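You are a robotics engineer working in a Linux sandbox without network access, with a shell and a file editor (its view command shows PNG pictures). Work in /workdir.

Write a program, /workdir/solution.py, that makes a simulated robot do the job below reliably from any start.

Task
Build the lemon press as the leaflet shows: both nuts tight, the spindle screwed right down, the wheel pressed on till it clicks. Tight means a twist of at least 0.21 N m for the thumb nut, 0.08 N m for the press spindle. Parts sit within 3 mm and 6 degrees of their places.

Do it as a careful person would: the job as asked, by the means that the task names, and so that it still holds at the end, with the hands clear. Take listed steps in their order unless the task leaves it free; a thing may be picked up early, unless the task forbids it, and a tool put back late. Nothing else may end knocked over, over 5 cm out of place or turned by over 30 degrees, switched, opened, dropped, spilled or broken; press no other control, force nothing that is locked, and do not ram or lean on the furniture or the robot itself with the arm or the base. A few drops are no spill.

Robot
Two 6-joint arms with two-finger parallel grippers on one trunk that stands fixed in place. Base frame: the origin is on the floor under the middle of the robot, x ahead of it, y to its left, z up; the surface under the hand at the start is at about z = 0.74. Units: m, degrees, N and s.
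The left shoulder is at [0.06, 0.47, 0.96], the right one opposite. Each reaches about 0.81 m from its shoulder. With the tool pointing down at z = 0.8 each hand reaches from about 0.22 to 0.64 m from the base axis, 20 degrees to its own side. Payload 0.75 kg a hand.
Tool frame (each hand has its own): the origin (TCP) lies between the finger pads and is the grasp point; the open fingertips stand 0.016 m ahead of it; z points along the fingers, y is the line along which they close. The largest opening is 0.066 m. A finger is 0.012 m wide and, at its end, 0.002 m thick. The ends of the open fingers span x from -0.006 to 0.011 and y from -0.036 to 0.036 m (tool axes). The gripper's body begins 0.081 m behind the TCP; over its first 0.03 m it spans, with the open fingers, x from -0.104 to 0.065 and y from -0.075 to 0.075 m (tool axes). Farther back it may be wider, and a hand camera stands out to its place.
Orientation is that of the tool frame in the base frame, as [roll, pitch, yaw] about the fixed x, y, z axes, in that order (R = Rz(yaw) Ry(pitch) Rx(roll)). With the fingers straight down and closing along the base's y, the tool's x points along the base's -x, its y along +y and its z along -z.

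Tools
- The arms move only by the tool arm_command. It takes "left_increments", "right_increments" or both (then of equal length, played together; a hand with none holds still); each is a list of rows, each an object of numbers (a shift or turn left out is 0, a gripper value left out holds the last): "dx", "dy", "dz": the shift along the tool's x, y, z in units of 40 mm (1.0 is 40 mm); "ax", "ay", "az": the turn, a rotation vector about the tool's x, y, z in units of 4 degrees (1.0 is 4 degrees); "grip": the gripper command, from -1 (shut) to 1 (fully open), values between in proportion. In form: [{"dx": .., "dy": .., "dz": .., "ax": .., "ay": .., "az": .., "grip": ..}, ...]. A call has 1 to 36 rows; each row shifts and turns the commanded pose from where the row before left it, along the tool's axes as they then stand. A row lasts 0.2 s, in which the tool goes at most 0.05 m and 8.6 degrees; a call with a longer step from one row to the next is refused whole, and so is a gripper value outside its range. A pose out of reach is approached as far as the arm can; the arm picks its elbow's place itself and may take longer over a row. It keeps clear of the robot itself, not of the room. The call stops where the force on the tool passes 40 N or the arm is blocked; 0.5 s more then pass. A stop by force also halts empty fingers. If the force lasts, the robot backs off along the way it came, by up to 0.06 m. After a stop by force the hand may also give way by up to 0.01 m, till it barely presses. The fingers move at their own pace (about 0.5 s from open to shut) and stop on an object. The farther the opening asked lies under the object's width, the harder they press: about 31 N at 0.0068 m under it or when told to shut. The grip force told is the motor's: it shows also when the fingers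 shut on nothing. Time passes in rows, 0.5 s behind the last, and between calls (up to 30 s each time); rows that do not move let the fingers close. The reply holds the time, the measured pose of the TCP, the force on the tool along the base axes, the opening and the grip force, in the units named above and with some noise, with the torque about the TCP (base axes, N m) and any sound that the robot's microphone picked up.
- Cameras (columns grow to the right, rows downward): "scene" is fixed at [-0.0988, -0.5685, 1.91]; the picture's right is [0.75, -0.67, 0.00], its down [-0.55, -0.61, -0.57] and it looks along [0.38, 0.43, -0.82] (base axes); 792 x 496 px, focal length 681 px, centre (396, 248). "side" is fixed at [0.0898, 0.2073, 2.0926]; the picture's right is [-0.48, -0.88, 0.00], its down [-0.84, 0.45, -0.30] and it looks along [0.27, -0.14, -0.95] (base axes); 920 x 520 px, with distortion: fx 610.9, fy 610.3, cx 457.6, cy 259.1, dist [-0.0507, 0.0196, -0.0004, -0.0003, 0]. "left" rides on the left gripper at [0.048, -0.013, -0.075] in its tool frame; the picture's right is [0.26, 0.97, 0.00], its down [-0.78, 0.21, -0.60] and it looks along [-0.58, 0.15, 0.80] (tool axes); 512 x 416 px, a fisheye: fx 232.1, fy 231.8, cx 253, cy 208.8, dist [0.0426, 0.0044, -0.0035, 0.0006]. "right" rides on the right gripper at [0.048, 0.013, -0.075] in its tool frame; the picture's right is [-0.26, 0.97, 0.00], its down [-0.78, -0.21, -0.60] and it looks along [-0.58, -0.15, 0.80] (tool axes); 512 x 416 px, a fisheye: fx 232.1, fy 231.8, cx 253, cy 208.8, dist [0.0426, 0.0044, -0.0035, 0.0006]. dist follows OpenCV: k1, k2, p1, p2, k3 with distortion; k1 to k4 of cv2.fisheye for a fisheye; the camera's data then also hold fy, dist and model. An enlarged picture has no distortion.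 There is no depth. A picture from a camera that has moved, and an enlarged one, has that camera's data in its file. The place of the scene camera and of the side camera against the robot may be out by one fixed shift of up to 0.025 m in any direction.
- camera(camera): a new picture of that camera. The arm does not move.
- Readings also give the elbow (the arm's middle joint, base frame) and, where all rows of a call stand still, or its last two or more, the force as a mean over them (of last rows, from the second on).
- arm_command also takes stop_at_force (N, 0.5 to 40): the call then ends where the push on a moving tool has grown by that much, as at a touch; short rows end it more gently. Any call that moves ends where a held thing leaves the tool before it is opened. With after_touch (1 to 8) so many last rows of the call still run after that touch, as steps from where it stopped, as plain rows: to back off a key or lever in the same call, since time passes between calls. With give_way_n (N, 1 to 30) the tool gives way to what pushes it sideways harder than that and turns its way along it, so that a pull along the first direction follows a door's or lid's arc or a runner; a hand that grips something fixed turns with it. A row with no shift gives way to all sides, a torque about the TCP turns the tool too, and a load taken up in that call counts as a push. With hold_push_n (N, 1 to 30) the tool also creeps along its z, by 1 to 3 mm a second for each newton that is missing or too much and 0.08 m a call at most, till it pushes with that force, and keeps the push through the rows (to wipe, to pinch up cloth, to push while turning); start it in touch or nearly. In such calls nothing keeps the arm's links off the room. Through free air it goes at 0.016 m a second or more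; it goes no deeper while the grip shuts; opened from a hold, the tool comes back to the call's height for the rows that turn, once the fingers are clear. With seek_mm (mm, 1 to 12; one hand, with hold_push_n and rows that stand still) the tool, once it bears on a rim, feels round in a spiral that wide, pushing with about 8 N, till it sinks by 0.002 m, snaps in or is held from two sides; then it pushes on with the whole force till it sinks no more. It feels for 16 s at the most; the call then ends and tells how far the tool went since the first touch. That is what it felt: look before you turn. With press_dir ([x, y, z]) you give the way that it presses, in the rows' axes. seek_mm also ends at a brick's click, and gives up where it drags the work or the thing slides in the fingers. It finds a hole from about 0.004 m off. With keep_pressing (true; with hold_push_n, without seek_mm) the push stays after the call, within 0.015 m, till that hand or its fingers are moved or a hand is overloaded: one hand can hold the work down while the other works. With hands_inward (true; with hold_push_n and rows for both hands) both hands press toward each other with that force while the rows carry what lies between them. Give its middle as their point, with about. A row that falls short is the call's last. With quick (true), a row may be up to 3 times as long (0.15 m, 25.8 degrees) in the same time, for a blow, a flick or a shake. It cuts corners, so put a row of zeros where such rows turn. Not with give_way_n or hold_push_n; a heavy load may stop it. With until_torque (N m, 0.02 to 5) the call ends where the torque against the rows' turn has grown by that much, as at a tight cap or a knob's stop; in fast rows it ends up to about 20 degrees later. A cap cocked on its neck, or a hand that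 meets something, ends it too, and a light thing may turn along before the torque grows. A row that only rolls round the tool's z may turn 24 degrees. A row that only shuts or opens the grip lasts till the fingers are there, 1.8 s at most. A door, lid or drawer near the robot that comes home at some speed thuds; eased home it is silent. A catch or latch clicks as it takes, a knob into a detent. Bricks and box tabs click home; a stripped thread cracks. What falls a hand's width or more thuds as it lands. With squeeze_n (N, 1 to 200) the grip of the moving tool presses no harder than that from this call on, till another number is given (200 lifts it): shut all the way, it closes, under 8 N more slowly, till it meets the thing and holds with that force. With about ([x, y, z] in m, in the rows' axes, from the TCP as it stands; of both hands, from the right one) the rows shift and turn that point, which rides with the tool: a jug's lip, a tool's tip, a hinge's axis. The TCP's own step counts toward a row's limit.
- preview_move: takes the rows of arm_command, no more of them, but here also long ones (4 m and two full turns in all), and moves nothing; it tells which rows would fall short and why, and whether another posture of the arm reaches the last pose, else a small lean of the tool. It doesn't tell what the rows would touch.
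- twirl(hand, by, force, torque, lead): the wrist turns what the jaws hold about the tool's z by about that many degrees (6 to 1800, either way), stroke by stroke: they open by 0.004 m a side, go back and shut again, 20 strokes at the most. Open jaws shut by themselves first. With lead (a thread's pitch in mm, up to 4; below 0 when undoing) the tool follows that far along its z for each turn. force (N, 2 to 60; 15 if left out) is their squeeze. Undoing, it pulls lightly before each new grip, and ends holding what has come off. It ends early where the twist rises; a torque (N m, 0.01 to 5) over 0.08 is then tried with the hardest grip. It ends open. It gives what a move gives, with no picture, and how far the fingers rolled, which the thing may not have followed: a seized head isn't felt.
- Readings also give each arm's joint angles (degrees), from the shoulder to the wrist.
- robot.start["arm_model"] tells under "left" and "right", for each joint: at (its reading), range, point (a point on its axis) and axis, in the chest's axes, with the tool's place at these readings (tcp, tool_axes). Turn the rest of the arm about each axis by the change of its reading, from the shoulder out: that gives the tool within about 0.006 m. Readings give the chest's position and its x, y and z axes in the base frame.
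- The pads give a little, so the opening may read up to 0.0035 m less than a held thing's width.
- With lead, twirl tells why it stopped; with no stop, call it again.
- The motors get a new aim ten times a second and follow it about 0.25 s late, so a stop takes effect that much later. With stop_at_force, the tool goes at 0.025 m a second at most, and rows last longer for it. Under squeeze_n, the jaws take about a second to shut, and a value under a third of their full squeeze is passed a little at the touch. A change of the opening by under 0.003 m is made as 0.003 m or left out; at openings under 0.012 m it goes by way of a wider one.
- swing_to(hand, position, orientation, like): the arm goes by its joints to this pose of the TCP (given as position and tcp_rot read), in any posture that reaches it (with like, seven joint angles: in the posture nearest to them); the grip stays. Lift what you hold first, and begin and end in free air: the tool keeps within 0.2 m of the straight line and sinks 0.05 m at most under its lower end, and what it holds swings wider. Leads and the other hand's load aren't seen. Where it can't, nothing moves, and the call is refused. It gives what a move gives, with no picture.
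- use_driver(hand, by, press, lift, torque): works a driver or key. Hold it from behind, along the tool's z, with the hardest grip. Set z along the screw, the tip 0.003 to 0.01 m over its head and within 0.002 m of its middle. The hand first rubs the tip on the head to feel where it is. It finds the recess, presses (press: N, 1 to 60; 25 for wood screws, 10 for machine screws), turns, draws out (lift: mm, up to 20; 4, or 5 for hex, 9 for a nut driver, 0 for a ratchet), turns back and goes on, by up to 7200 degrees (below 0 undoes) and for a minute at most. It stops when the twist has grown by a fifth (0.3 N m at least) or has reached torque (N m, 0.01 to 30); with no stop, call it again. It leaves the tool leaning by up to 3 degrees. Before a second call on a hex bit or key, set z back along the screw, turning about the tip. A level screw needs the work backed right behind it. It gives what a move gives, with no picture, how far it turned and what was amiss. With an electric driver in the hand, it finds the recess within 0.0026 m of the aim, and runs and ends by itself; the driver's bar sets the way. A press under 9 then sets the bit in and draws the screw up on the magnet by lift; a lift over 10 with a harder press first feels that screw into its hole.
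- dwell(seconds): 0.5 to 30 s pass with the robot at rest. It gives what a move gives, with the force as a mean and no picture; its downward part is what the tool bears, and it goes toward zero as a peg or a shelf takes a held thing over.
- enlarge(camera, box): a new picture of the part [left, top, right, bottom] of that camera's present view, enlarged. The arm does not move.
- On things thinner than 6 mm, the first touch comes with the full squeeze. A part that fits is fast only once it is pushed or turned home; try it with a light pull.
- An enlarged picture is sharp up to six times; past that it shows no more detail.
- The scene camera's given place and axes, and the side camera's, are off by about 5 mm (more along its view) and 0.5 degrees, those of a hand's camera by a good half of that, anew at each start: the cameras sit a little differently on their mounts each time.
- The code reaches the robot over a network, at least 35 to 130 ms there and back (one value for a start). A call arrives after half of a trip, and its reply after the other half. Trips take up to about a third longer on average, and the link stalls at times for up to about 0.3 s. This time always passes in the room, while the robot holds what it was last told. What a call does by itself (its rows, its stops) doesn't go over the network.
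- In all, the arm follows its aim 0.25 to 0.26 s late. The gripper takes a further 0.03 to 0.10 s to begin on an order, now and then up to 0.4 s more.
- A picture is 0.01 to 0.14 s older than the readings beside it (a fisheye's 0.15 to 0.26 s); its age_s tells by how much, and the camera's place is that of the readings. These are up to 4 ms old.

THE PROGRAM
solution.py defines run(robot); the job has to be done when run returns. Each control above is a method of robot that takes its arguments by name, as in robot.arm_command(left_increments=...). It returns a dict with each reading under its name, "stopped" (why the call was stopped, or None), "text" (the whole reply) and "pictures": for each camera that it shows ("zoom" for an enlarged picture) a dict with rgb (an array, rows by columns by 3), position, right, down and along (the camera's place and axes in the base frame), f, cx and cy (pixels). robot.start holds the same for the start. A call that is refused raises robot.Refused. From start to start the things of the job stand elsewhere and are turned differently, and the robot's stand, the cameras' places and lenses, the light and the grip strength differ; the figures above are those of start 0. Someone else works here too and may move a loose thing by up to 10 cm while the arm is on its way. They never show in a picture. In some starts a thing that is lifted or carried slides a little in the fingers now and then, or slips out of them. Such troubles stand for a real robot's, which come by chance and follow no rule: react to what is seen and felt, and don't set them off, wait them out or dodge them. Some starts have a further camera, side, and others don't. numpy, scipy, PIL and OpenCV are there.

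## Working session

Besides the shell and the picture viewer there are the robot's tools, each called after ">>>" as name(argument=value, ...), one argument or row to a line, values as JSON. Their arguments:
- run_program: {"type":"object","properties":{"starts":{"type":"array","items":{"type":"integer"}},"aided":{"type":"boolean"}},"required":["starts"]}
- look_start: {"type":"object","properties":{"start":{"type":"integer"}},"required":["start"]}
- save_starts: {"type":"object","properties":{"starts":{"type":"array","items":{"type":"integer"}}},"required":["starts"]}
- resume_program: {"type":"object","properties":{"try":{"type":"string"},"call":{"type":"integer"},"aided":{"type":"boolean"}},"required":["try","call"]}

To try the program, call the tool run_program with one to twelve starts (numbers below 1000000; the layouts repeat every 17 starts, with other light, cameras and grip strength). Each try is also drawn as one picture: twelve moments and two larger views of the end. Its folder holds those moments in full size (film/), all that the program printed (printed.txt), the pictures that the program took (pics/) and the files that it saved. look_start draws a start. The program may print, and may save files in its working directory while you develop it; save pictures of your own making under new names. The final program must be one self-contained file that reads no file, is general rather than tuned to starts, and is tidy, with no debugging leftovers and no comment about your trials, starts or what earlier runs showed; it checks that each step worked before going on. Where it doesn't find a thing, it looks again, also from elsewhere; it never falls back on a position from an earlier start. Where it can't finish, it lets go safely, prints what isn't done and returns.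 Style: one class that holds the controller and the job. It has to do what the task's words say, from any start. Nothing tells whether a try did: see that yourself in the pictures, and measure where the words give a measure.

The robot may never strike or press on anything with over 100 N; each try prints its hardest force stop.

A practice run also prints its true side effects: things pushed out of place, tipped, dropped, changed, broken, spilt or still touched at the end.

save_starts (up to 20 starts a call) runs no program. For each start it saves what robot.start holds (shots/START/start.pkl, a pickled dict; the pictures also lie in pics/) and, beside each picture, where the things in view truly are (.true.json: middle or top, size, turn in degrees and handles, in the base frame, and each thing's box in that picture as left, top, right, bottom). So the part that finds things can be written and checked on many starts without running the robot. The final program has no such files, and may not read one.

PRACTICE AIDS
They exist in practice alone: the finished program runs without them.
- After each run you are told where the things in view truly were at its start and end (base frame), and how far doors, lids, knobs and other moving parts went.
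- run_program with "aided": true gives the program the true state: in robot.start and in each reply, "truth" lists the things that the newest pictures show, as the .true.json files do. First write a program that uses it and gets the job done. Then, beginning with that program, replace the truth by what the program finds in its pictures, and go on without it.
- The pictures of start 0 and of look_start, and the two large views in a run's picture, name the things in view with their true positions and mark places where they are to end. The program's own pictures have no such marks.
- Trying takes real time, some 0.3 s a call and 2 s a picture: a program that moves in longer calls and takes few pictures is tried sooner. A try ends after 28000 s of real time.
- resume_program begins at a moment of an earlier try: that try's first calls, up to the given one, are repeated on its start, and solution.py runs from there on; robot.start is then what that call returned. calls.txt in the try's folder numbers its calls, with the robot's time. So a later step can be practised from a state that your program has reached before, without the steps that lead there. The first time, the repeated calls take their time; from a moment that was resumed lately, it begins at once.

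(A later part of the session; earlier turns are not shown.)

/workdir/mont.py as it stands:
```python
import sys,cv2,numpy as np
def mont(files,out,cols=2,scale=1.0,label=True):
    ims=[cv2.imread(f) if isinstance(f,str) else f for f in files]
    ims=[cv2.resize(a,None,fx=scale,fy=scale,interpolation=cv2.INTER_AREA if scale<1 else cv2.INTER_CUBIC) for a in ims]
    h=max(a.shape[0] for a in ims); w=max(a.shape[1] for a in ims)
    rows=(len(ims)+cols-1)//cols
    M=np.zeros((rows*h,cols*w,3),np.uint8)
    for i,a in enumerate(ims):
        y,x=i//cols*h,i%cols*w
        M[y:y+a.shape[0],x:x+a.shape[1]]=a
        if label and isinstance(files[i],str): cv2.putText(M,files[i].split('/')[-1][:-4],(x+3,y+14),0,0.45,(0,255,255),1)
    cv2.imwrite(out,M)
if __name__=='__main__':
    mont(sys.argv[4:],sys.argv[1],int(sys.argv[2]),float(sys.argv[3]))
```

>>> run_program(
  starts=[17,18,19,20,22,23,26,27,28,31],
)

```text
start 17: the program ran to its end; ended at 1386 s after 945 calls; force stops 0; side effects: none; picture: runs/019_start17/film.png
truly, at the start (base frame, m): press base middle [0.472, -0.002, 0.808], turned -91.0 degrees; juice pan middle [0.352, -0.215, 0.75], turned -93.0 degrees; stave middle [0.392, 0.359, 0.777], turned -98.0 degrees; stave middle [0.388, 0.325, 0.777], turned -98.0 degrees; stave middle [0.383, 0.292, 0.777], turned -98.0 degrees; stave middle [0.378, 0.258, 0.777], turned -98.0 degrees; stave middle [0.374, 0.224, 0.777], turned -98.0 degrees; stave middle [0.444, 0.352, 0.777], turned -98.0 degrees; stave middle [0.439, 0.318, 0.777], turned -98.0 degrees; stave middle [0.434, 0.285, 0.777], turned -98.0 degrees; stave middle [0.43, 0.251, 0.777], turned -98.0 degrees; stave middle [0.425, 0.217, 0.777], turned -98.0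 degrees; spacer tube middle [0.652, -0.284, 0.792], turned -102.0 degrees; spacer tube middle [0.641, -0.338, 0.792], turned -102.0 degrees; hoop middle [0.54, 0.234, 0.747], turned -82.0 degrees; press ram middle [0.586, 0.357, 0.774], turned 172.0 degrees
truly, at the end (base frame, m): press base middle [0.375, 0.032, 0.808], turned -90.0 degrees; juice pan middle [0.362, 0.032, 0.762], turned -90.0 degrees; stave middle [0.408, 0.009, 0.788], turned -126.0 degrees; stave middle [0.388, -0.006, 0.788], turned -162.0 degrees; stave middle [0.363, -0.006, 0.788], turned -18.0 degrees; stave middle [0.343, 0.009, 0.788], turned -52.0 degrees; stave middle [0.335, 0.032, 0.788], turned -90.0 degrees; stave middle [0.342, 0.056, 0.788], turned -126.0 degrees; stave middle [0.362, 0.07, 0.788], turned -162.0 degrees; stave middle [0.387, 0.07, 0.788], turned -18.0 degrees; stave middle [0.408, 0.056, 0.788], turned -54.0 degrees; stave middle [0.415, 0.033, 0.788], turned -90.0 degrees; spacer tube middle [0.374, 0.125, 0.798], turned -14.0 degrees; spacer tube middle [0.375, -0.061, 0.798], turned -59.0 degrees; hoop middle [0.376, 0.032, 0.815], turned -113.0 degrees; press ram middle [0.376, 0.031, 0.802], turned 146.0 degrees
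DONE
peak MB 342
real 2289 robot 1386.2

start 18: the program ran to its end; ended at 1446 s after 978 calls; force stops 0; side effects: none; picture: runs/019_start18/film.png
truly, at the start (base frame, m): press base middle [0.467, 0.124, 0.808], turned -87.0 degrees; juice pan middle [0.346, -0.123, 0.75], turned 103.0 degrees; stave middle [0.296, 0.436, 0.777], turned -94.0 degrees; stave middle [0.294, 0.402, 0.777], turned -94.0 degrees; stave middle [0.292, 0.368, 0.777], turned -94.0 degrees; stave middle [0.289, 0.334, 0.777], turned -94.0 degrees; stave middle [0.287, 0.3, 0.777], turned -94.0 degrees; stave middle [0.348, 0.432, 0.777], turned -94.0 degrees; stave middle [0.346, 0.398, 0.777], turned -94.0 degrees; stave middle [0.343, 0.365, 0.777], turned -94.0 degrees; stave middle [0.341, 0.331, 0.777], turned -94.0 degrees; stave middle [0.339, 0.297, 0.777], turned -94.0 degrees; spacer tube middle [0.591, -0.131, 0.792], turned -89.0 degrees; spacer tube middle [0.592, -0.186, 0.792], turned -89.0 degrees; hoop middle [0.483, 0.375, 0.747], turned -80.0 degrees; press ram middle [0.625, 0.464, 0.774], turned 156.0 degrees
truly, at the end (base frame, m): press base middle [0.333, 0.02, 0.808], turned -91.0 degrees; juice pan middle [0.32, 0.02, 0.762], turned -92.0 degrees; stave middle [0.364, -0.005, 0.788], turned -128.0 degrees; stave middle [0.344, -0.019, 0.788], turned -164.0 degrees; stave middle [0.32, -0.018, 0.788], turned -19.0 degrees; stave middle [0.3, -0.003, 0.788], turned -56.0 degrees; stave middle [0.293, 0.021, 0.788], turned -92.0 degrees; stave middle [0.301, 0.044, 0.788], turned -128.0 degrees; stave middle [0.321, 0.058, 0.788], turned -164.0 degrees; stave middle [0.346, 0.057, 0.788], turned -20.0 degrees; stave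 middle [0.366, 0.042, 0.788], turned -56.0 degrees; stave middle [0.373, 0.018, 0.788], turned -92.0 degrees; spacer tube middle [0.335, 0.113, 0.798], turned -62.0 degrees; spacer tube middle [0.331, -0.073, 0.798], turned -62.0 degrees; hoop middle [0.332, 0.02, 0.815], turned -130.0 degrees; press ram middle [0.334, 0.019, 0.802], turned 95.0 degrees
DONE
peak MB 358
real 2443 robot 1445.9

start 19: the program ran to its end; ended at 1343 s after 918 calls; force stops 0; side effects: none; picture: runs/019_start19/film.png
truly, at the start (base frame, m): press base middle [0.478, 0.066, 0.808], turned -92.0 degrees; juice pan middle [0.385, -0.155, 0.75], turned -89.0 degrees; stave middle [0.289, 0.386, 0.777], turned -76.0 degrees; stave middle [0.298, 0.353, 0.777], turned -76.0 degrees; stave middle [0.306, 0.32, 0.777], turned -76.0 degrees; stave middle [0.314, 0.287, 0.777], turned -76.0 degrees; stave middle [0.323, 0.254, 0.777], turned -76.0 degrees; stave middle [0.34, 0.399, 0.777], turned -76.0 degrees; stave middle [0.348, 0.366, 0.777], turned -76.0 degrees; stave middle [0.356, 0.333, 0.777], turned -76.0 degrees; stave middle [0.365, 0.3, 0.777], turned -76.0 degrees; stave middle [0.373, 0.267, 0.777], turned -76.0 degrees; spacer tube middle [0.595, -0.161, 0.792], turned -82.0 degrees; spacer tube middle [0.602, -0.216, 0.792], turned -82.0 degrees; hoop middle [0.488, 0.328, 0.747], turned -37.0 degrees; press ram middle [0.631, 0.422, 0.774], turned 47.0 degrees
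truly, at the end (base frame, m): press base middle [0.334, 0.057, 0.808], turned -90.0 degrees; juice pan middle [0.32, 0.058, 0.762], turned -90.0 degrees; stave middle [0.366, 0.034, 0.788], turned -125.0 degrees; stave middle [0.346, 0.02, 0.788], turned 18.0 degrees; stave middle [0.321, 0.02, 0.788], turned -16.0 degrees; stave middle [0.301, 0.034, 0.788], turned -54.0 degrees; stave middle [0.294, 0.058, 0.788], turned -90.0 degrees; stave middle [0.302, 0.081, 0.788], turned -126.0 degrees; stave middle [0.321, 0.096, 0.788], turned 18.0 degrees; stave middle [0.346, 0.095, 0.788], turned -19.0 degrees; stave middle [0.366, 0.081, 0.788], turned -54.0 degrees; stave middle [0.373, 0.058, 0.788], turned -89.0 degrees; spacer tube middle [0.334, 0.15, 0.798], turned -30.0 degrees; spacer tube middle [0.334, -0.036, 0.798], turned -45.0 degrees; hoop middle [0.332, 0.057, 0.815], turned -83.0 degrees; press ram middle [0.335, 0.056, 0.802], turned -6.0 degrees
DONE
peak MB 270
real 2388 robot 1342.7

start 20: the program ran to its end; ended at 1340 s after 883 calls; force stops 0; side effects: none; picture: runs/019_start20/film.png
truly, at the start (base frame, m): press base middle [0.457, 0.071, 0.808], turned -97.0 degrees; juice pan middle [0.404, -0.213, 0.75], turned -60.0 degrees; stave middle [0.304, 0.418, 0.777], turned -86.0 degrees; stave middle [0.306, 0.384, 0.777], turned -86.0 degrees; stave middle [0.309, 0.35, 0.777], turned -86.0 degrees; stave middle [0.311, 0.316, 0.777], turned -86.0 degrees; stave middle [0.313, 0.282, 0.777], turned -86.0 degrees; stave middle [0.356, 0.421, 0.777], turned -86.0 degrees; stave middle [0.358, 0.387, 0.777], turned -86.0 degrees; stave middle [0.36, 0.353, 0.777], turned -86.0 degrees; stave middle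 [0.363, 0.319, 0.777], turned -86.0 degrees; stave middle [0.365, 0.286, 0.777], turned -86.0 degrees; spacer tube middle [0.647, -0.189, 0.792], turned -61.0 degrees; spacer tube middle [0.674, -0.237, 0.792], turned -61.0 degrees; hoop middle [0.489, 0.261, 0.747], turned -92.0 degrees; press ram middle [0.476, 0.422, 0.774], turned 33.0 degrees
truly, at the end (base frame, m): press base middle [0.332, 0.017, 0.808], turned -90.0 degrees; juice pan middle [0.319, 0.016, 0.762], turned -90.0 degrees; stave middle [0.364, -0.008, 0.788], turned -127.0 degrees; stave middle [0.344, -0.022, 0.788], turned -162.0 degrees; stave middle [0.319, -0.022, 0.788], turned -19.0 degrees; stave middle [0.3, -0.007, 0.788], turned -55.0 degrees; stave middle [0.292, 0.016, 0.788], turned -90.0 degrees; stave middle [0.3, 0.039, 0.788], turned -126.0 degrees; stave middle [0.32, 0.054, 0.788], turned -162.0 degrees; stave middle [0.344, 0.054, 0.788], turned -18.0 degrees; stave middle [0.365, 0.039, 0.788], turned -54.0 degrees; stave middle [0.372, 0.015, 0.788], turned -90.0 degrees; spacer tube middle [0.333, 0.11, 0.798], turned -15.0 degrees; spacer tube middle [0.332, -0.076, 0.798], turned -46.0 degrees; hoop middle [0.333, 0.016, 0.815], turned -122.0 degrees; press ram middle [0.332, 0.015, 0.802], turned -13.0 degrees
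DONE
peak MB 281
real 2304 robot 1339.8

start 22: the program ran to its end; ended at 1434 s after 964 calls; force stops 0; side effects: none; picture: runs/019_start22/film.png
truly, at the start (base frame, m): press base middle [0.446, 0.052, 0.808], turned -87.0 degrees; juice pan middle [0.362, -0.186, 0.75], turned -92.0 degrees; stave middle [0.354, 0.379, 0.777], turned -90.0 degrees; stave middle [0.354, 0.345, 0.777], turned -90.0 degrees; stave middle [0.354, 0.311, 0.777], turned -90.0 degrees; stave middle [0.354, 0.277, 0.777], turned -90.0 degrees; stave middle [0.354, 0.243, 0.777], turned -90.0 degrees; stave middle [0.406, 0.379, 0.777], turned -90.0 degrees; stave middle [0.406, 0.345, 0.777], turned -90.0 degrees; stave middle [0.406, 0.311, 0.777], turned -90.0 degrees; stave middle [0.406, 0.277, 0.777], turned -90.0 degrees; stave middle [0.406, 0.243, 0.777], turned -90.0 degrees; spacer tube middle [0.666, -0.169, 0.792], turned -90.0 degrees; spacer tube middle [0.666, -0.224, 0.792], turned -90.0 degrees; hoop middle [0.506, 0.256, 0.747], turned 83.0 degrees; press ram middle [0.567, 0.447, 0.774], turned 46.0 degrees
truly, at the end (base frame, m): press base middle [0.334, 0.031, 0.808], turned -90.0 degrees; juice pan middle [0.321, 0.031, 0.762], turned -91.0 degrees; stave middle [0.366, 0.007, 0.788], turned -127.0 degrees; stave middle [0.347, -0.008, 0.788], turned -163.0 degrees; stave middle [0.322, -0.007, 0.788], turned -19.0 degrees; stave middle [0.302, 0.007, 0.788], turned -55.0 degrees; stave middle [0.295, 0.031, 0.788], turned -91.0 degrees; stave middle [0.302, 0.054, 0.788], turned -127.0 degrees; stave middle [0.323, 0.069, 0.788], turned -163.0 degrees; stave middle [0.348, 0.068, 0.788], turned -20.0 degrees; stave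 middle [0.367, 0.054, 0.788], turned -56.0 degrees; stave middle [0.374, 0.03, 0.788], turned -91.0 degrees; spacer tube middle [0.334, 0.124, 0.798], turned -60.0 degrees; spacer tube middle [0.333, -0.062, 0.798], turned -75.0 degrees; hoop middle [0.333, 0.031, 0.815], turned 49.0 degrees; press ram middle [0.335, 0.031, 0.802], turned -14.0 degrees
DONE
peak MB 288
real 2302 robot 1434.0

start 23: the program ran to its end; ended at 1495 s after 1026 calls; force stops 0; side effects: none; picture: runs/019_start23/film.png
truly, at the start (base frame, m): press base middle [0.513, -0.034, 0.808], turned -87.0 degrees; juice pan middle [0.423, -0.256, 0.75], turned -76.0 degrees; stave middle [0.348, 0.265, 0.777], turned -89.0 degrees; stave middle [0.349, 0.231, 0.777], turned -89.0 degrees; stave middle [0.35, 0.197, 0.777], turned -89.0 degrees; stave middle [0.35, 0.163, 0.777], turned -89.0 degrees; stave middle [0.351, 0.129, 0.777], turned -89.0 degrees; stave middle [0.4, 0.267, 0.777], turned -89.0 degrees; stave middle [0.401, 0.233, 0.777], turned -89.0 degrees; stave middle [0.402, 0.199, 0.777], turned -89.0 degrees; stave middle [0.402, 0.165, 0.777], turned -89.0 degrees; stave middle [0.403, 0.131, 0.777], turned -89.0 degrees; spacer tube middle [0.661, -0.319, 0.792], turned -94.0 degrees; spacer tube middle [0.657, -0.374, 0.792], turned -94.0 degrees; hoop middle [0.532, 0.188, 0.747], turned -63.0 degrees; press ram middle [0.628, 0.332, 0.774], turned -6.0 degrees
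truly, at the end (base frame, m): press base middle [0.346, -0.018, 0.808], turned -91.0 degrees; juice pan middle [0.333, -0.017, 0.762], turned -91.0 degrees; stave middle [0.378, -0.042, 0.788], turned -127.0 degrees; stave middle [0.358, -0.056, 0.788], turned -163.0 degrees; stave middle [0.333, -0.056, 0.788], turned -19.0 degrees; stave middle [0.313, -0.04, 0.788], turned -55.0 degrees; stave middle [0.306, -0.017, 0.788], turned -92.0 degrees; stave middle [0.314, 0.006, 0.788], turned -128.0 degrees; stave middle [0.335, 0.021, 0.788], turned 17.0 degrees; stave middle [0.36, 0.02, 0.788], turned -20.0 degrees; stave middle [0.379, 0.005, 0.788], turned -55.0 degrees; stave middle [0.387, -0.019, 0.788], turned -91.0 degrees; spacer tube middle [0.348, 0.076, 0.798], turned -46.0 degrees; spacer tube middle [0.345, -0.111, 0.798], turned -46.0 degrees; hoop middle [0.347, -0.018, 0.815], turned -99.0 degrees; press ram middle [0.348, -0.019, 0.802], turned -52.0 degrees
DONE
peak MB 284
real 2516 robot 1495.0

start 26: the program ran to its end; ended at 1414 s after 934 calls; force stops 0; side effects: none; picture: runs/019_start26/film.png
truly, at the start (base frame, m): press base middle [0.45, 0.054, 0.808], turned -88.0 degrees; juice pan middle [0.365, -0.183, 0.75], turned -89.0 degrees; stave middle [0.317, 0.382, 0.777], turned -95.0 degrees; stave middle [0.314, 0.349, 0.777], turned -95.0 degrees; stave middle [0.31, 0.315, 0.777], turned -95.0 degrees; stave middle [0.307, 0.281, 0.777], turned -95.0 degrees; stave middle [0.304, 0.247, 0.777], turned -95.0 degrees; stave middle [0.368, 0.378, 0.777], turned -95.0 degrees; stave middle [0.365, 0.344, 0.777], turned -95.0 degrees; stave middle [0.362, 0.31, 0.777], turned -95.0 degrees;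 stave middle [0.359, 0.276, 0.777], turned -95.0 degrees; stave middle [0.356, 0.242, 0.777], turned -95.0 degrees; spacer tube middle [0.631, -0.181, 0.792], turned -70.0 degrees; spacer tube middle [0.65, -0.233, 0.792], turned -70.0 degrees; hoop middle [0.502, 0.294, 0.747], turned 75.0 degrees; press ram middle [0.544, 0.431, 0.774], turned -117.0 degrees
truly, at the end (base frame, m): press base middle [0.331, 0.031, 0.808], turned -91.0 degrees; juice pan middle [0.319, 0.031, 0.762], turned -91.0 degrees; stave middle [0.364, 0.006, 0.788], turned -127.0 degrees; stave middle [0.344, -0.008, 0.788], turned -164.0 degrees; stave middle [0.319, -0.007, 0.788], turned -20.0 degrees; stave middle [0.299, 0.008, 0.788], turned -55.0 degrees; stave middle [0.292, 0.032, 0.788], turned -91.0 degrees; stave middle [0.3, 0.055, 0.788], turned -127.0 degrees; stave middle [0.321, 0.069, 0.788], turned -163.0 degrees; stave middle [0.345, 0.068, 0.788], turned -19.0 degrees; stave middle [0.365, 0.054, 0.788], turned -55.0 degrees; stave middle [0.372, 0.03, 0.788], turned -91.0 degrees; spacer tube middle [0.333, 0.125, 0.798], turned -31.0 degrees; spacer tube middle [0.329, -0.061, 0.798], turned -46.0 degrees; hoop middle [0.333, 0.031, 0.815], turned 60.0 degrees; press ram middle [0.332, 0.031, 0.802], turned -178.0 degrees
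DONE
peak MB 282
real 2370 robot 1414.4

start 27: the program ran to its end; ended at 733 s after 477 calls; force stops 0; side effects: press ram is still touched; picture: runs/019_start27/film.png
truly, at the start (base frame, m): press base middle [0.469, -0.024, 0.808], turned -85.0 degrees; juice pan middle [0.363, -0.296, 0.75], turned -9.0 degrees; stave middle [0.302, 0.31, 0.777], turned -88.0 degrees; stave middle [0.303, 0.276, 0.777], turned -88.0 degrees; stave middle [0.304, 0.242, 0.777], turned -88.0 degrees; stave middle [0.305, 0.208, 0.777], turned -88.0 degrees; stave middle [0.307, 0.174, 0.777], turned -88.0 degrees; stave middle [0.354, 0.312, 0.777], turned -88.0 degrees; stave middle [0.355, 0.278, 0.777], turned -88.0 degrees; stave middle [0.356, 0.244, 0.777], turned -88.0 degrees; stave middle [0.357, 0.21, 0.777], turned -88.0 degrees; stave middle [0.359, 0.176, 0.777], turned -88.0 degrees; spacer tube middle [0.595, -0.249, 0.792], turned -90.0 degrees; spacer tube middle [0.594, -0.304, 0.792], turned -90.0 degrees; hoop middle [0.5, 0.178, 0.747], turned -103.0 degrees; press ram middle [0.671, 0.284, 0.774], turned 153.0 degrees
truly, at the end (base frame, m): press base middle [0.335, 0.006, 0.808], turned -89.0 degrees; juice pan middle [0.321, 0.006, 0.762], turned -89.0 degrees; stave middle [0.366, -0.017, 0.788], turned -125.0 degrees; stave middle [0.347, -0.031, 0.788], turned 19.0 degrees; stave middle [0.322, -0.032, 0.788], turned -17.0 degrees; stave middle [0.305, -0.018, 0.789], turned -53.0 degrees; stave middle [0.296, 0.007, 0.788], turned -89.0 degrees; stave middle [0.301, 0.029, 0.788], turned -125.0 degrees; stave middle [0.321, 0.043, 0.788], turned 19.0 degrees; stave middle [0.344, 0.043, 0.788], turned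 -17.0 degrees; stave middle [0.365, 0.027, 0.789], turned -53.0 degrees; stave middle [0.374, 0.007, 0.788], turned -89.0 degrees; spacer tube middle [0.595, -0.249, 0.792], turned -90.0 degrees; spacer tube middle [0.594, -0.304, 0.792], turned -90.0 degrees; hoop middle [0.325, 0.017, 0.806], turned -137.0 degrees; press ram middle [0.332, 0.008, 0.886], turned 162.0 degrees
EXC fit_ram Trouble('no hand can take the ram where it belongs')
peak MB 273
real 1309 robot 703.6

start 28: the program ran to its end; ended at 1518 s after 1055 calls; force stops 0; side effects: press wheel is still touched; picture: runs/019_start28/film.png
truly, at the start (base frame, m): press base middle [0.497, 0.09, 0.808], turned -90.0 degrees; juice pan middle [0.428, -0.115, 0.75], turned -89.0 degrees; stave middle [0.412, 0.43, 0.777], turned -89.0 degrees; stave middle [0.412, 0.396, 0.777], turned -89.0 degrees; stave middle [0.413, 0.362, 0.777], turned -89.0 degrees; stave middle [0.413, 0.328, 0.777], turned -89.0 degrees; stave middle [0.414, 0.294, 0.777], turned -89.0 degrees; stave middle [0.464, 0.431, 0.777], turned -89.0 degrees; stave middle [0.464, 0.397, 0.777], turned -89.0 degrees; stave middle [0.465, 0.363, 0.777], turned -89.0 degrees; stave middle [0.465, 0.329, 0.777], turned -89.0 degrees; stave middle [0.466, 0.295, 0.777], turned -89.0 degrees; spacer tube middle [0.625, -0.129, 0.792], turned -91.0 degrees; spacer tube middle [0.623, -0.184, 0.792], turned -91.0 degrees; hoop middle [0.556, 0.317, 0.747], turned -89.0 degrees; press ram middle [0.561, 0.481, 0.774], turned 103.0 degrees
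truly, at the end (base frame, m): press base middle [0.381, 0.093, 0.808], turned -88.0 degrees; juice pan middle [0.368, 0.093, 0.762], turned -88.0 degrees; stave middle [0.415, 0.071, 0.788], turned -124.0 degrees; stave middle [0.395, 0.055, 0.788], turned -160.0 degrees; stave middle [0.37, 0.055, 0.788], turned -16.0 degrees; stave middle [0.35, 0.069, 0.788], turned -52.0 degrees; stave middle [0.341, 0.092, 0.788], turned -89.0 degrees; stave middle [0.348, 0.116, 0.788], turned -124.0 degrees; stave middle [0.368, 0.131, 0.788], turned -160.0 degrees; stave middle [0.393, 0.132, 0.788], turned -16.0 degrees; stave middle [0.413, 0.118, 0.788], turned -52.0 degrees; stave middle [0.422, 0.094, 0.788], turned -88.0 degrees; spacer tube middle [0.378, 0.186, 0.798], turned -72.0 degrees; spacer tube middle [0.385, 0.0, 0.798], turned -58.0 degrees; hoop middle [0.382, 0.093, 0.815], turned -118.0 degrees; press ram middle [0.382, 0.092, 0.802], turned 59.0 degrees
EXC fit_wheel Trouble('no hand can take the wheel where it belongs')
peak MB 274
real 2494 robot 1515.7

start 31: the program ran to its end; ended at 1478 s after 985 calls; force stops 0; side effects: none; picture: runs/019_start31/film.png
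truly, at the start (base frame, m): press base middle [0.468, 0.051, 0.808], turned -84.0 degrees; juice pan middle [0.363, -0.174, 0.75], turned -90.0 degrees; stave middle [0.323, 0.414, 0.777], turned -100.0 degrees; stave middle [0.317, 0.38, 0.777], turned -100.0 degrees; stave middle [0.311, 0.347, 0.777], turned -100.0 degrees; stave middle [0.306, 0.313, 0.777], turned -100.0 degrees; stave middle [0.3, 0.28, 0.777], turned -100.0 degrees; stave middle [0.374, 0.405, 0.777], turned -100.0 degrees; stave middle [0.369, 0.371, 0.777], turned -100.0 degrees; stave middle [0.363, 0.338, 0.777], turned -100.0 degrees; stave middle [0.357, 0.304, 0.777], turned -100.0 degrees; stave middle [0.351, 0.271, 0.777], turned -100.0 degrees; spacer tube middle [0.599, -0.201, 0.792], turned -85.0 degrees; spacer tube middle [0.604, -0.256, 0.792], turned -85.0 degrees; hoop middle [0.473, 0.296, 0.747], turned -167.0 degrees; press ram middle [0.651, 0.397, 0.774], turned 5.0 degrees
truly, at the end (base frame, m): press base middle [0.336, 0.038, 0.808], turned -90.0 degrees; juice pan middle [0.324, 0.038, 0.762], turned -90.0 degrees; stave middle [0.369, 0.014, 0.788], turned -126.0 degrees; stave middle [0.349, 0.0, 0.788], turned -162.0 degrees; stave middle [0.324, 0.0, 0.788], turned -18.0 degrees; stave middle [0.304, 0.014, 0.788], turned -54.0 degrees; stave middle [0.297, 0.038, 0.788], turned -90.0 degrees; stave middle [0.304, 0.061, 0.788], turned -126.0 degrees; stave middle [0.324, 0.076, 0.788], turned -162.0 degrees; stave middle [0.349, 0.076, 0.788], turned -18.0 degrees; stave middle [0.37, 0.061, 0.788], turned -54.0 degrees; stave middle [0.377, 0.037, 0.788], turned -90.0 degrees; spacer tube middle [0.336, 0.132, 0.798], turned -44.0 degrees; spacer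 tube middle [0.336, -0.055, 0.798], turned -45.0 degrees; hoop middle [0.337, 0.038, 0.815], turned 164.0 degrees; press ram middle [0.337, 0.037, 0.802], turned -40.0 degrees
DONE
peak MB 279
real 2381 robot 1477.6
```

```bash
cd /workdir; sort -k2 -n v/mem.txt | tail -1; for s in 17 18 19 20 22 23 26 27 28 31; do echo "== $s"; grep -h "TROUBLE\|recover\|search" runs/019_start$s/log.txt | cut -c1-110; done
```

```text
06:10:09 2707 1.16
== 17
 TROUBLE put_in the ram sticks on its way in
[468 t678]> recover
== 18
 TROUBLE put_in the beam sticks on its way in
[554 t824]> recover
== 19
 TROUBLE put_in the ram sticks on its way in
[434 t624]> recover
 TROUBLE start_thread the spindle sticks before its thread
[794 t1155]> recover
== 20
== 22
 TROUBLE put_in the beam sticks on its way in
[564 t818]> recover
== 23
TROUBLE travel the arm was stopped: stopped in row 6 (right hand): the held thing left the tool; the commanded
[122 t208]> recover
 [123 t208]> search pan
  TROUBLE close_in the nut is not where it was
[580 t846]> recover
 [580 t846]> search nut
TROUBLE travel the arm was stopped: stopped in row 4 (left hand): the held thing left the tool; the commanded 
[596 t875]> recover
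 [597 t875]> search nut
== 26
[637 t945]> recover
 [638 t945]> search base
[769 t1153]> recover
 [770 t1153]> search base
  TROUBLE close_in the wheel is not where it was
[890 t1351]> recover
 [890 t1351]> search wheel
== 27
 TROUBLE pick the arm was stopped: stopped in row 6 (right hand): the held thing left the tool; the commanded 
[113 t199]> recover
[117 t206]> recover
 [118 t206]> search pan
 TROUBLE put_in the ram sticks on its way in
[472 t704]> recover
 TROUBLE set_aside no hand can take the ram where it belongs
[473 t704]> recover
 TROUBLE set_aside no hand can take the ram where it belongs
[474 t704]> recover
 TROUBLE set_aside no hand can take the ram where it belongs
[475 t704]> recover
 TROUBLE set_aside no hand can take the ram where it belongs
[476 t704]> recover
 TROUBLE set_aside no hand can take the ram where it belongs
== 28
    TROUBLE close_in the nut is not where it was
[56 t114]> recover
 [56 t114]> search nut
 TROUBLE start_thread the spindle sticks before its thread
[792 t1137]> recover
 TROUBLE start_thread the spindle sticks before its thread
[807 t1156]> recover
[810 t1160]> recover
 [822 t1176]> search spindle
[993 t1440]> recover
 [994 t1440]> search base
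 TROUBLE lower the arm could not go where it was sent
[1051 t1516]> recover
 TROUBLE set_aside no hand can take the wheel where it belongs
[1052 t1516]> recover
 TROUBLE set_aside no hand can take the wheel where it belongs
[1053 t1516]> recover
 TROUBLE set_aside no hand can take the wheel where it belongs
[1054 t1516]> recover
 TROUBLE set_aside no hand can take the wheel where it belongs
== 31
TROUBLE travel the arm was stopped: stopped in row 5 (right hand): the held thing left the tool; the commanded
[121 t213]> recover
 [122 t213]> search pan
  TROUBLE close_in the tube is not where it was
[492 t728]> recover
 [492 t728]> search tube
  [498 t740]> search stand
 TROUBLE start_thread the spindle sticks before its thread
[849 t1276]> recover
```

View /workdir/runs/019_start27/film.png

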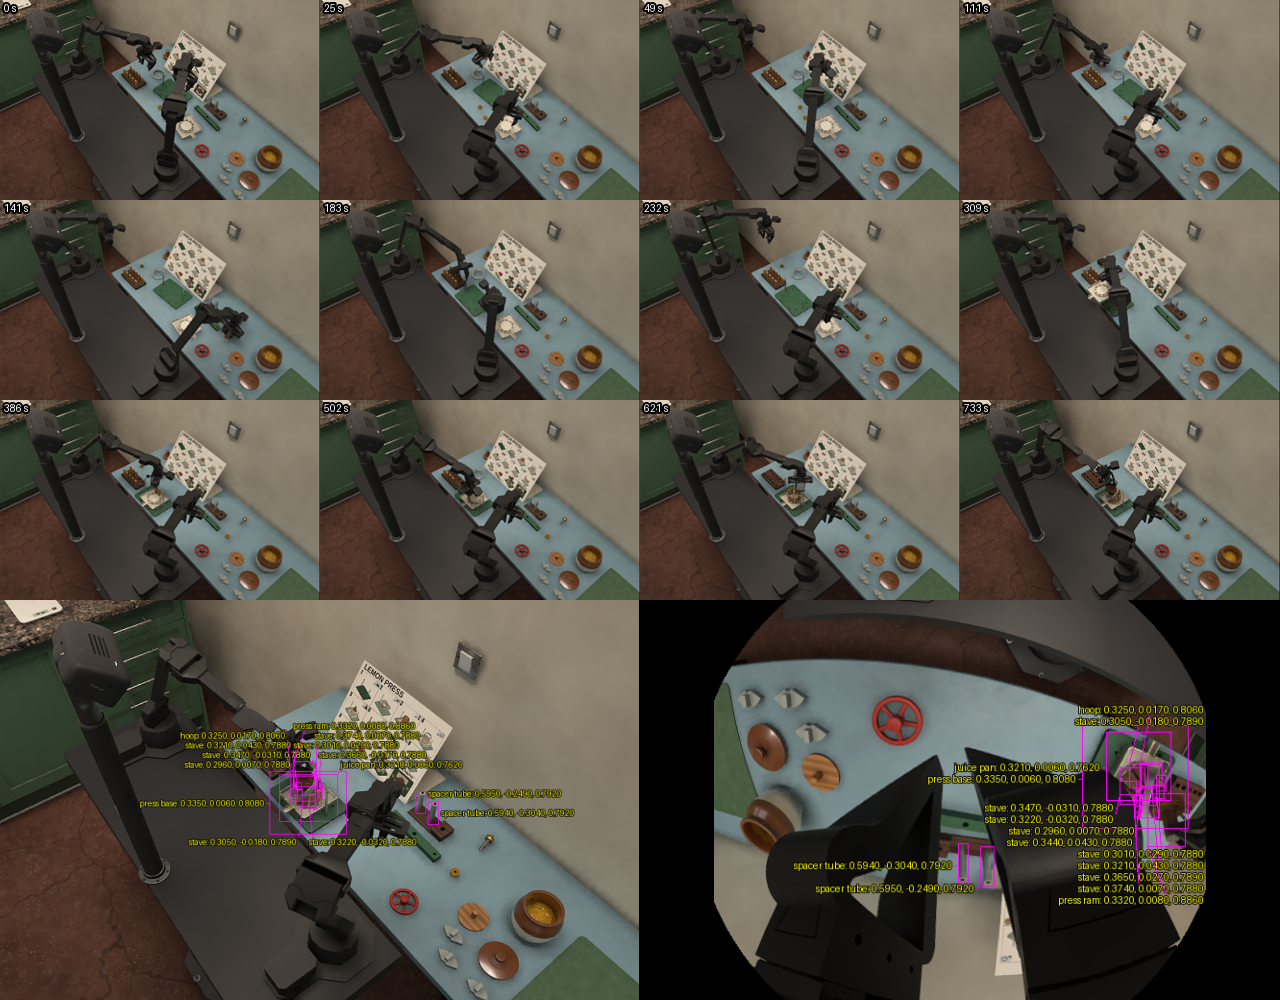

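```bash
cd /workdir && sed -n '/===== fit_hoop/,$p' runs/019_start27/log.txt | cut -c1-170 | head -90
```

```text
===== fit_hoop 424 t 633.8 real 1089 cpu 144
[424] plan hoop -> <left cost 0.77 tilt 0/0 carry>  cpu2.8
[424 t634]> pick L hoop .
 [424 t634]> close_in L hoop .
  [426] travel L -> None miss [1.8 0.7 0.3] n2 
  [427] confirm hoop -> True [-0.3  1.3 -1.1  0.1  0.1  0. ] [0.81, [0.76, 0.9, 0.77]] 
  [429] confirm hoop -> True [-0.3  0.2 -0.2  0.   0.   0. ] [0.86, [0.71, 0.89, 0.77]] 
  [429] settle L -> None miss [0.6 0.6 0.6] n0 
  [430] settle L -> None miss [-0.1  1.  -0.1] n0 
  [431] set_grip L ->  open 11.6 f 32.9 
 [433] confirm hoop -> True [ 0.2  0.1  0.8  0.4 -0.5 -0. ] [0.88, [0.63, 0.85, 0.78]] 
[433] plan hoop -> <left cost 0.55 tilt 1/1 carry>  
[434] travel L -> None miss [ 0.5  0.3 -1.2] n1 cpu0.7
[435] confirm hoop -> True [-0.2  0.1  0.2 -0.   0.5  0. ] [0.92, [0.57, 0.87, 0.41]] 
[435] confirm base -> True [ 0.8  0.2  0.5  0.  -0.1 -0.1] [0.91, [0.61, 0.75, 0.4]] 
[435] confirm pan -> True [ 0.3  0.4  0.1  0.  -0.   0.1] [0.88, [0.72, 0.65, 0.11]] 
[435 t653]> put_in L . [ 0.  0. 55. 60.  0.  0.]
 [435 t653]> line_up L . [ 0.  0. 55. 60.  0.  0.] (0,0)
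  [437] confirm hoop -> True [-0.1 -0.   0.2 -0.   0.2  0. ] [0.93, [0.57, 0.87, 0.38]] 
  [437] confirm base -> True [ 0.  -0.5 -0.1 -0.   0.  -0.1] [0.97, [0.59, 0.74, 0.31]] 
  [437] confirm pan -> True [ 0.3  0.3  0.1  0.  -0.   0.1] [0.89, [0.71, 0.62, 0.1]] 
  [441] settle L -> None miss [-0.1  0.4 -1.4] n4 
 [442] lower L -> 0.92 miss [-0.   0.9  0.9] n1 
 [443] confirm hoop -> True [ 0.  -0.   0.1  0.1  0.1  0. ] [0.91, [0.53, 0.87, 0.25]] 
 [445] lower L -> 2.24 miss [ 2.  -0.1  2.2] n2 
 [446] set_grip L ->  open 21.6 f 0.2 
 [447 t666]> check_seat L hoop .
  [448] confirm base -> True [-0.1  0.2  0.6  0.   0.  -0. ] [0.9, [0.74, 0.75, 0.5]] 
  [448] confirm pan -> True [ 0.3  0.1  0.1  0.  -0.   0. ] [0.84, [0.86, 0.69, 0.11]] 
  [448] confirm hoop -> True [-0.3  0.5  0.4  0.2  0.9 -0. ] [0.79, [0.75, 0.89, 0.15]] 
  [448] confirm hoop -> True [-0.1  0.5 -0.  -0.   0.  -0. ] [0.86, [0.74, 0.9, 0.15]] 
===== fit_ram 448 t 666.4 real 1143 cpu 150
[448] plan ram -> <left cost 1.60 tilt 30/30 carry>  cpu0.7
[448 t666]> pick L ram .
 [448 t666]> close_in L ram .
  [450] travel L -> None miss [-0.2  1.   0.2] n2 cpu0.7
  [451] confirm ram -> True [-1.3  0.2 -0.9 -0.   0.1  0. ] [0.93, [1.0, 0.88, 0.91]] 
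  [453] confirm ram -> True [-0.5  0.2  0.4 -0.  -0.   0. ] [0.93, [1.0, 0.89, 0.74]] 
  [454] settle L -> None miss [ 0.8 -2.   0.8] n1 
  [456] settle L -> None miss [-0.  -0.3 -0.5] n1 
  [457] set_grip L ->  open 26.6 f 32.7 
 [459] confirm ram -> True [-0.4  0.3  0.3 -0.3 -0.2 -0. ] [0.93, [1.0, 0.88, 0.69]] 
[459] plan ram -> <left cost 0.91 tilt 29/30 carry>  
[460] travel L -> None miss [ 0.4  0.7 -0.6] n1 cpu2.1
[461] confirm ram -> True [-0.  0.  0.  0.  0. -0.] [0.93, [0.53, 0.81, 0.27]] 
[461] confirm base -> True [-0.1  0.  -0.2  0.  -0.   0.1] [0.97, [0.64, 0.79, 0.78]] 
[461] confirm pan -> True [ 0.3 -0.   0.1  0.  -0.   0.1] [0.91, [0.63, 0.43, 0.11]] 
[461] confirm hoop -> True [-0.  -0.1  0.   0.  -0.   0. ] [0.93, [0.66, 0.85, 0.02]] 
[461 t691]> put_in L . [ 0.  0. 15. 90.  0.  0.]
 [461 t691]> line_up L . [ 0.  0. 15. 90.  0.  0.] (0,0)
  [463] confirm ram -> True [-0.   0.   0.1  0.1  0.  -0. ] [0.92, [0.48, 0.81, 0.23]] 
  [463] confirm base -> True [-0.4 -0.3 -0.2  0.   0.  -0. ] [0.98, [0.61, 0.78, 0.72]] 
  [463] confirm pan -> True [ 0.2 -0.   0.   0.   0.   0. ] [0.84, [0.57, 0.56, 0.09]] 
  [463] confirm hoop -> True [-0.1 -0.   0.1  0.  -0.  -0. ] [0.93, [0.76, 0.85, 0.1]] 
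  [464] settle L -> None miss [-0.1  0.5  0.4] n1 
 [466] lower L -> 0.79 miss [-0.1 -0.4  0.8] n2 
 [467] confirm ram -> True [-1.7  0.9  0.2  2.3  4.3  0. ] [0.9, [0.56, 0.76, 0.07]] 
 [471] lower L -> 21.68 miss [ 4.  -1.3 21.7] n4 
 TROUBLE put_in the ram sticks on its way in
[472 t704]> recover
 [473] confirm ram -> True [-7.4  4.2  3.5 13.5 23.   0. ] [0.0, 0.0, 0.56, [0.75, 0.67, 0.31], 0.8, [0.77, 0.72, 0.28]] cpu0.7
[473] plan ram -> None  
[473 t704]> set_aside ram .
 [473] plan ram -> None  
 [473] plan ram -> None  
 [473] plan ram -> None  
 [473] plan ram -> None  
 [473] plan ram -> None  
 [473] plan ram -> None  
 [473] plan ram -> None  
 [473] plan ram -> None  
 [473] plan ram -> None  
 [473] plan ram -> None  
 [473] plan ram -> None  
 [473] plan ram -> None  
 [473] plan ram -> None  
 [473] plan ram -> None  
 [473] plan ram -> None  
 [473] plan ram -> None  
 [473] plan ram -> None  
 [473] plan ram -> None  
 [473] plan ram -> None  
 [473] plan ram -> None  
 [473] plan ram -> None  
 [473] plan ram -> None  
 [473] plan ram -> None  
 [473] plan ram -> None  
 [473] plan ram -> None  
 [473] plan ram -> None  
 [473] plan ram -> None  
```

```bash
cd /workdir && cat show.py; cat aims.py
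```

```text
# show.py run call... [-c x0,y0,x1,y1] [-o] : montage of looks with believed edges overlay
import sys,pickle,numpy as np,cv2
from mont import mont
run=sys.argv[1]; rec=pickle.load(open(f'runs/{run}/rec.pkl','rb')); A=sys.argv[2:]; crop=None; over=False; cols=4; sc=1
if '-c' in A: i=A.index('-c'); crop=list(map(int,A[i+1].split(','))); del A[i:i+2]
if '-s' in A: i=A.index('-s'); sc=float(A[i+1]); del A[i:i+2]
if '-n' in A: i=A.index('-n'); cols=int(A[i+1]); del A[i:i+2]
if '-o' in A: A.remove('-o'); over=True
if over:
    from core import *
    b=PressBuilder(Record(start=dict(rec[0])))
ims=[]
for a in A:
    lo,hi=(map(int,a.split('-')) if '-' in a else (int(a),int(a)))
    for k in range(lo,min(hi+1,len(rec))):
        for c,p in rec[k]['pictures'].items():
            rgb=cv2.imdecode(p['rgb'],1); im=cv2.resize(rgb[...,::-1],None,fx=sc,fy=sc,interpolation=cv2.INTER_CUBIC); im=np.clip(255*(im/255.)**.75,0,255).astype(np.uint8)
            if over and 'belief' in rec[k]:
                B=rec[k]['belief']; cam=[T for kd,T in B if kd=='camera'][c=='right']
                for (kd,T),body in zip(B,b.bodies):
                    if body.shape is None or kd=='palm': continue
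                    Q=place_points(invert(cam)@T,body.shape.points); Q=Q[unit(Q)[:,2]>.1]
                    for u in (b.project(p,Q)+.5)*sc-.5: cv2.circle(im,(int(u[0]*16),int(u[1]*16)),10,(255,0,255),-1,cv2.LINE_AA,4)
            if crop: im=im[int(crop[1]*sc):int(crop[3]*sc),int(crop[0]*sc):int(crop[2]*sc)].copy()
            cv2.putText(im,f'{k}{c[0]}',(3,16),0,.55,(0,255,255),2); ims.append(im)
mont(ims,'v/a.png',cols,1)
# reconstruct commanded joints from rows
from off import *
import sys
np.set_printoptions(precision=2,suppress=True,linewidth=200)
def aims(rec):
    out=[]; cmd={}
    def meas(d,s):
        T=shift(*np.multiply(d[s+'_position'],1000)); T[:3,:3]=Rotation.from_euler('xyz',d[s+'_tcp_rot'],degrees=True).as_matrix(); return T
    for d in rec:
        a=d['args']; o={}
        for s in BOTH:
            if s+'_position' not in d: continue
            if s not in cmd: cmd[s]=meas(d,s)
            if d['call']=='swing_to' and a['hand']==s:
                T=shift(*np.multiply(a['position'],1000)); T[:3,:3]=Rotation.from_euler('xyz',a['orientation'],degrees=True).as_matrix(); cmd[s]=T
            rows=a.get(s+'_increments',[])
            for r in rows: cmd[s]=cmd[s]@pose_of([r.get(k,0)*f for k,f in zip(('dx','dy','dz','ax','ay','az'),(40,40,40,4,4,4))])
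            o[s]=(solve_joints(s,cmd[s]),solve_joints(s,meas(d,s)),len(rows),np.array(d[s+'_force']),np.array(d[s+'_ft_torque']),d[s+'_grip_width']*1e3,meas(d,s))
        out.append(o)
    return out
if __name__=='__main__':
    rec=pickle.load(open(f'runs/{sys.argv[1]}/rec.pkl','rb')); A=aims(rec); s=sys.argv[2]
    for a in sys.argv[3:]:
        lo,hi=map(int,a.split('-')); pc=pm=None
        for k in range(lo,hi+1):
            if s in A[k]:
                c,m,n,f,t,w,T=A[k][s]
                if pc is not None: print(k,f"t{rec[k]['time_s']:.1f} n{n} daim",c-pc,'dq',m-pm,'lead',c-m,'F',f)
                pc,pm=c,m
        print()
```

```bash
cd /workdir && python3 show.py 019_start27 463 467 473 -c 130,90,400,360 -s 2 -n 3; for s in 17 18 19 20 22 23 26 28 31; do echo "== $s"; sed -n '/===== fit_ram/,/===== fit_tubes/p' runs/019_start$s/log.txt | grep -A30 "put_in" | grep "settle\|lower\|confirm ram\|TROUBLE" | cut -c1-90 | tail -n +2; grep "plan ram" runs/019_start$s/log.txt | head -1; done
```

```text
== 17
  [462] settle L -> None miss [-0.7 -0.2  0.1] n1 
 [464] lower L -> 0.48 miss [-0.1 -1.8  0.5] n2 
 [465] confirm ram -> True [-3.1 -0.5  2.4  0.1  4.7 -0. ] [0.58, [0.93, 0.76, 0.18], 0.83
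 [467] lower L -> 39.69 miss [ 0.5 -3.  39.7] n2 
 TROUBLE put_in the ram sticks on its way in
 [469] confirm ram -> True [-5.2  0.4  0.1 -0.6 23.4  0. ] [0.0, 0.0, 0.58, [0.96, 0.77, 0
[471] confirm ram -> True [ 0.1  0.  -0.1 -0.1  0.1  0. ] [0.93, [0.5, 0.81, 0.27]] 
  [473] confirm ram -> True [-0.   0.   0.   0.   0.1  0. ] [0.92, [0.44, 0.82, 0.23]] 
  [476] settle L -> None miss [ 0.3 -0.1 -0.7] n3 
 [478] lower L -> -0.81 miss [-0.7 -0.8 -0.8] n2 
 [479] confirm ram -> True [-0.1  0.  -0.   0.1 -0.  -0. ] [0.91, [0.38, 0.83, 0.04]] 
 [483] lower L -> 2.25 miss [ 0.5 -0.9  2.2] n4 
  [486] confirm ram -> True [-0.2 -1.1  1.9  0.2 -0.5  0. ] [0.75, [0.56, 0.7, 0.02]] 
  [486] confirm ram -> True [ 1.5 -0.8  0.2  0.  -0.  -0. ] [0.74, [0.58, 0.64, 0.02]] 
[447] plan ram -> <left cost 0.14 tilt 0/0 carry>  
== 18
  [464] settle L -> None miss [-1.  -0.1 -1.4] n4 
 [465] lower L -> -1.81 miss [ 0.5  0.4 -1.8] n1 
 [466] confirm ram -> True [ 0. -0. -0. -0.  0.  0.] [0.82, [0.94, 0.82, 0.31]] 
 [470] lower L -> 1.89 miss [ 1.2 -0.4  1.9] n4 
  [473] confirm ram -> True [ 1.1  0.1  1.2 -0.4  0.3 -0. ] [0.74, [0.71, 0.65, 0.0], 0.65
  [473] confirm ram -> True [ 1.2  0.5  0.2 -0.   0.1  0. ] [0.77, [0.71, 0.64, 0.0]] 
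[447] plan ram -> <left cost 0.28 tilt 0/0 carry>  
== 19
  [428] settle L -> None miss [-0.6  0.4 -2.5] n4 
 [430] lower L -> 0.14 miss [ 0.7 -0.4  0.1] n2 
 [431] confirm ram -> True [-1.9 -2.   0.6 -4.9  5.2  0. ] [0.54, 0.88, [0.96, 0.78, 0.22]
 [433] lower L -> 38.46 miss [ 3.4 -0.8 38.5] n2 
 TROUBLE put_in the ram sticks on its way in
 [435] confirm ram -> True [ -5.7  -5.7   2.  -17.3  16.6   0.1] [0.42, 0.42, 0.67, [0.98,
[437] confirm ram -> True [ 0.   0.1 -0.1 -0.1  0.   0. ] [0.87, [0.82, 0.73, 0.35]] 
  [439] confirm ram -> True [-0.  0. -0. -0. -0.  0.] [0.89, [0.78, 0.73, 0.31]] 
  [443] settle L -> None miss [-0.2 -0.1 -2.8] n4 
 [444] lower L -> 0.45 miss [-0.8 -0.3  0.4] n1 
 [445] confirm ram -> True [-0.1 -0.1  0.   0.  -0.   0. ] [0.89, [0.7, 0.74, 0.09]] 
 [449] lower L -> 2.21 miss [ 1.1 -1.   2.2] n4 
  [452] confirm ram -> True [ 0.9 -0.2  1.5  0.3 -0.1  0. ] [0.84, [0.58, 0.64, 0.0]] 
  [452] confirm ram -> True [1.8 1.  0.3 0.  0.  0. ] [0.84, [0.56, 0.68, 0.0]] 
[408] plan ram -> <left cost 0.43 tilt 0/0 carry>  cpu0.7
== 20
  [431] settle L -> None miss [ 1.2 -0.1 -2.2] n4 
 [432] lower L -> 1.15 miss [-0.  -0.4  1.1] n1 
 [433] confirm ram -> True [ 0.7  0.7 -0.4  1.1 -0.8 -0. ] [0.85, [0.94, 0.84, 0.26]] 
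 [437] lower L -> 2.13 miss [ 0.3 -1.4  2.1] n4 
  [440] confirm ram -> True [ 1.2 -0.9  0.3 -0.4  0.7  0. ] [0.61, [0.82, 0.61, 0.05], 0.6
  [440] confirm ram -> True [ 1.4 -0.7  0.  -0.   0.   0. ] [0.65, [0.84, 0.6, 0.05]] 
[414] plan ram -> <left cost 0.15 tilt 0/0 carry>  cpu0.6
== 22
  [462] settle L -> None miss [ 0.3 -0.7 -1.7] n3 
 [464] lower L -> 4.67 miss [ 1.1 -0.8  4.7] n2 
  [466] confirm ram -> True [-0.2 -0.1  0.5 -0.2  0.7  0. ] [0.87, [0.95, 0.78, 0.13]] 
  [470] settle L -> None miss [ 0.3  0.6 -3.3] n4 
 [471] lower L -> -3.03 miss [ 0.1  0.3 -3. ] n1 
 [472] confirm ram -> True [ 0.6  0.1 -0.3  0.4 -0.7 -0. ] [0.8, [0.95, 0.79, 0.05]] 
 [476] lower L -> 2.36 miss [ 0.4 -0.2  2.4] n4 
  [479] confirm ram -> True [ 0.3 -0.2  1.6 -1.  -0.4  0. ] [0.71, [0.7, 0.66, 0.0], 0.72]
  [479] confirm ram -> True [ 0.6 -0.1  0.  -0.  -0.  -0. ] [0.69, [0.7, 0.66, 0.0]] 
[446] plan ram -> <left cost 0.15 tilt 0/0 carry>  
== 23
  [482] settle L -> None miss [ 0.3  1.  -4.2] n4 
 [483] lower L -> -0.80 miss [ 0.5  0.7 -0.8] n1 
 [484] confirm ram -> True [-0.1 -0.   0.  -0.   0.3  0. ] [0.8, [0.68, 0.82, 0.21]] 
 [488] lower L -> 2.30 miss [ 1.8 -1.5  2.3] n4 
  [491] confirm ram -> True [ 0.8 -0.1  1.9  0.   0.2  0. ] [0.78, [0.54, 0.7, 0.03]] 
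  [491] confirm ram -> True [2.  0.1 0.3 0.  0.  0. ] [0.71, [0.54, 0.71, 0.03]] 
[462] plan ram -> <left cost 0.45 tilt 15/15 carry>  
== 26
  [427] settle L -> None miss [ 0.3 -0.4  0.2] n1 
 [428] lower L -> -0.89 miss [-0.4  0.  -0.9] n1 
 [429] confirm ram -> True [-0.   0.1 -0.3  0.1  0.2 -0. ] [0.8, [0.85, 0.81, 0.12]] 
 [432] lower L -> 1.75 miss [0.1 0.1 1.7] n3 
  [435] confirm ram -> True [-0.2  0.  -0.  -0.3  0.2 -0. ] [0.7, [0.68, 0.69, 0.0], 0.69]
  [435] confirm ram -> True [-0.1 -0.  -0.  -0.   0.  -0. ] [0.7, [0.66, 0.69, 0.0]] 
[413] plan ram -> <left cost 0.15 tilt 0/0 carry>  
== 28
  [424] settle L -> None miss [-1.1  1.  -1.1] n1 
 [425] lower L -> -0.19 miss [-0.4  0.1 -0.2] n1 
 [426] confirm ram -> True [-0.6  0.3  0.2  0.8  0.9  0. ] [0.81, [0.95, 0.79, 0.18]] 
 [430] lower L -> 2.86 miss [ 0.4 -1.   2.9] n4 
  [433] confirm ram -> True [ 0.4 -0.9  1.5 -0.1  1.5 -0. ] [0.65, [0.69, 0.65, 0.01], 0.6
  [433] confirm ram -> True [ 1.8 -0.8  0.  -0.  -0.  -0. ] [0.73, [0.77, 0.64, 0.0]] 
[410] plan ram -> <left cost 0.15 tilt 0/0 carry>  cpu0.7
== 31
  [451] settle L -> None miss [-0.9  1.2 -3. ] n4 
 [452] lower L -> -0.19 miss [ 0.1  0.8 -0.2] n1 
 [453] confirm ram -> True [-0.1 -0.   0.1  0.   0.2  0. ] [0.79, [0.7, 0.78, 0.22]] 
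 [457] lower L -> 1.84 miss [ 1.1 -0.9  1.8] n4 
  [460] confirm ram -> True [ 0.5 -0.4  2.1 -0.2 -0.4 -0. ] [0.71, [0.5, 0.62, 0.03], 0.73
  [460] confirm ram -> True [ 1.4 -0.1  0.2  0.   0.   0. ] [0.74, [0.48, 0.58, 0.03]] 
[432] plan ram -> <left cost 0.45 tilt 15/15 carry>  
```

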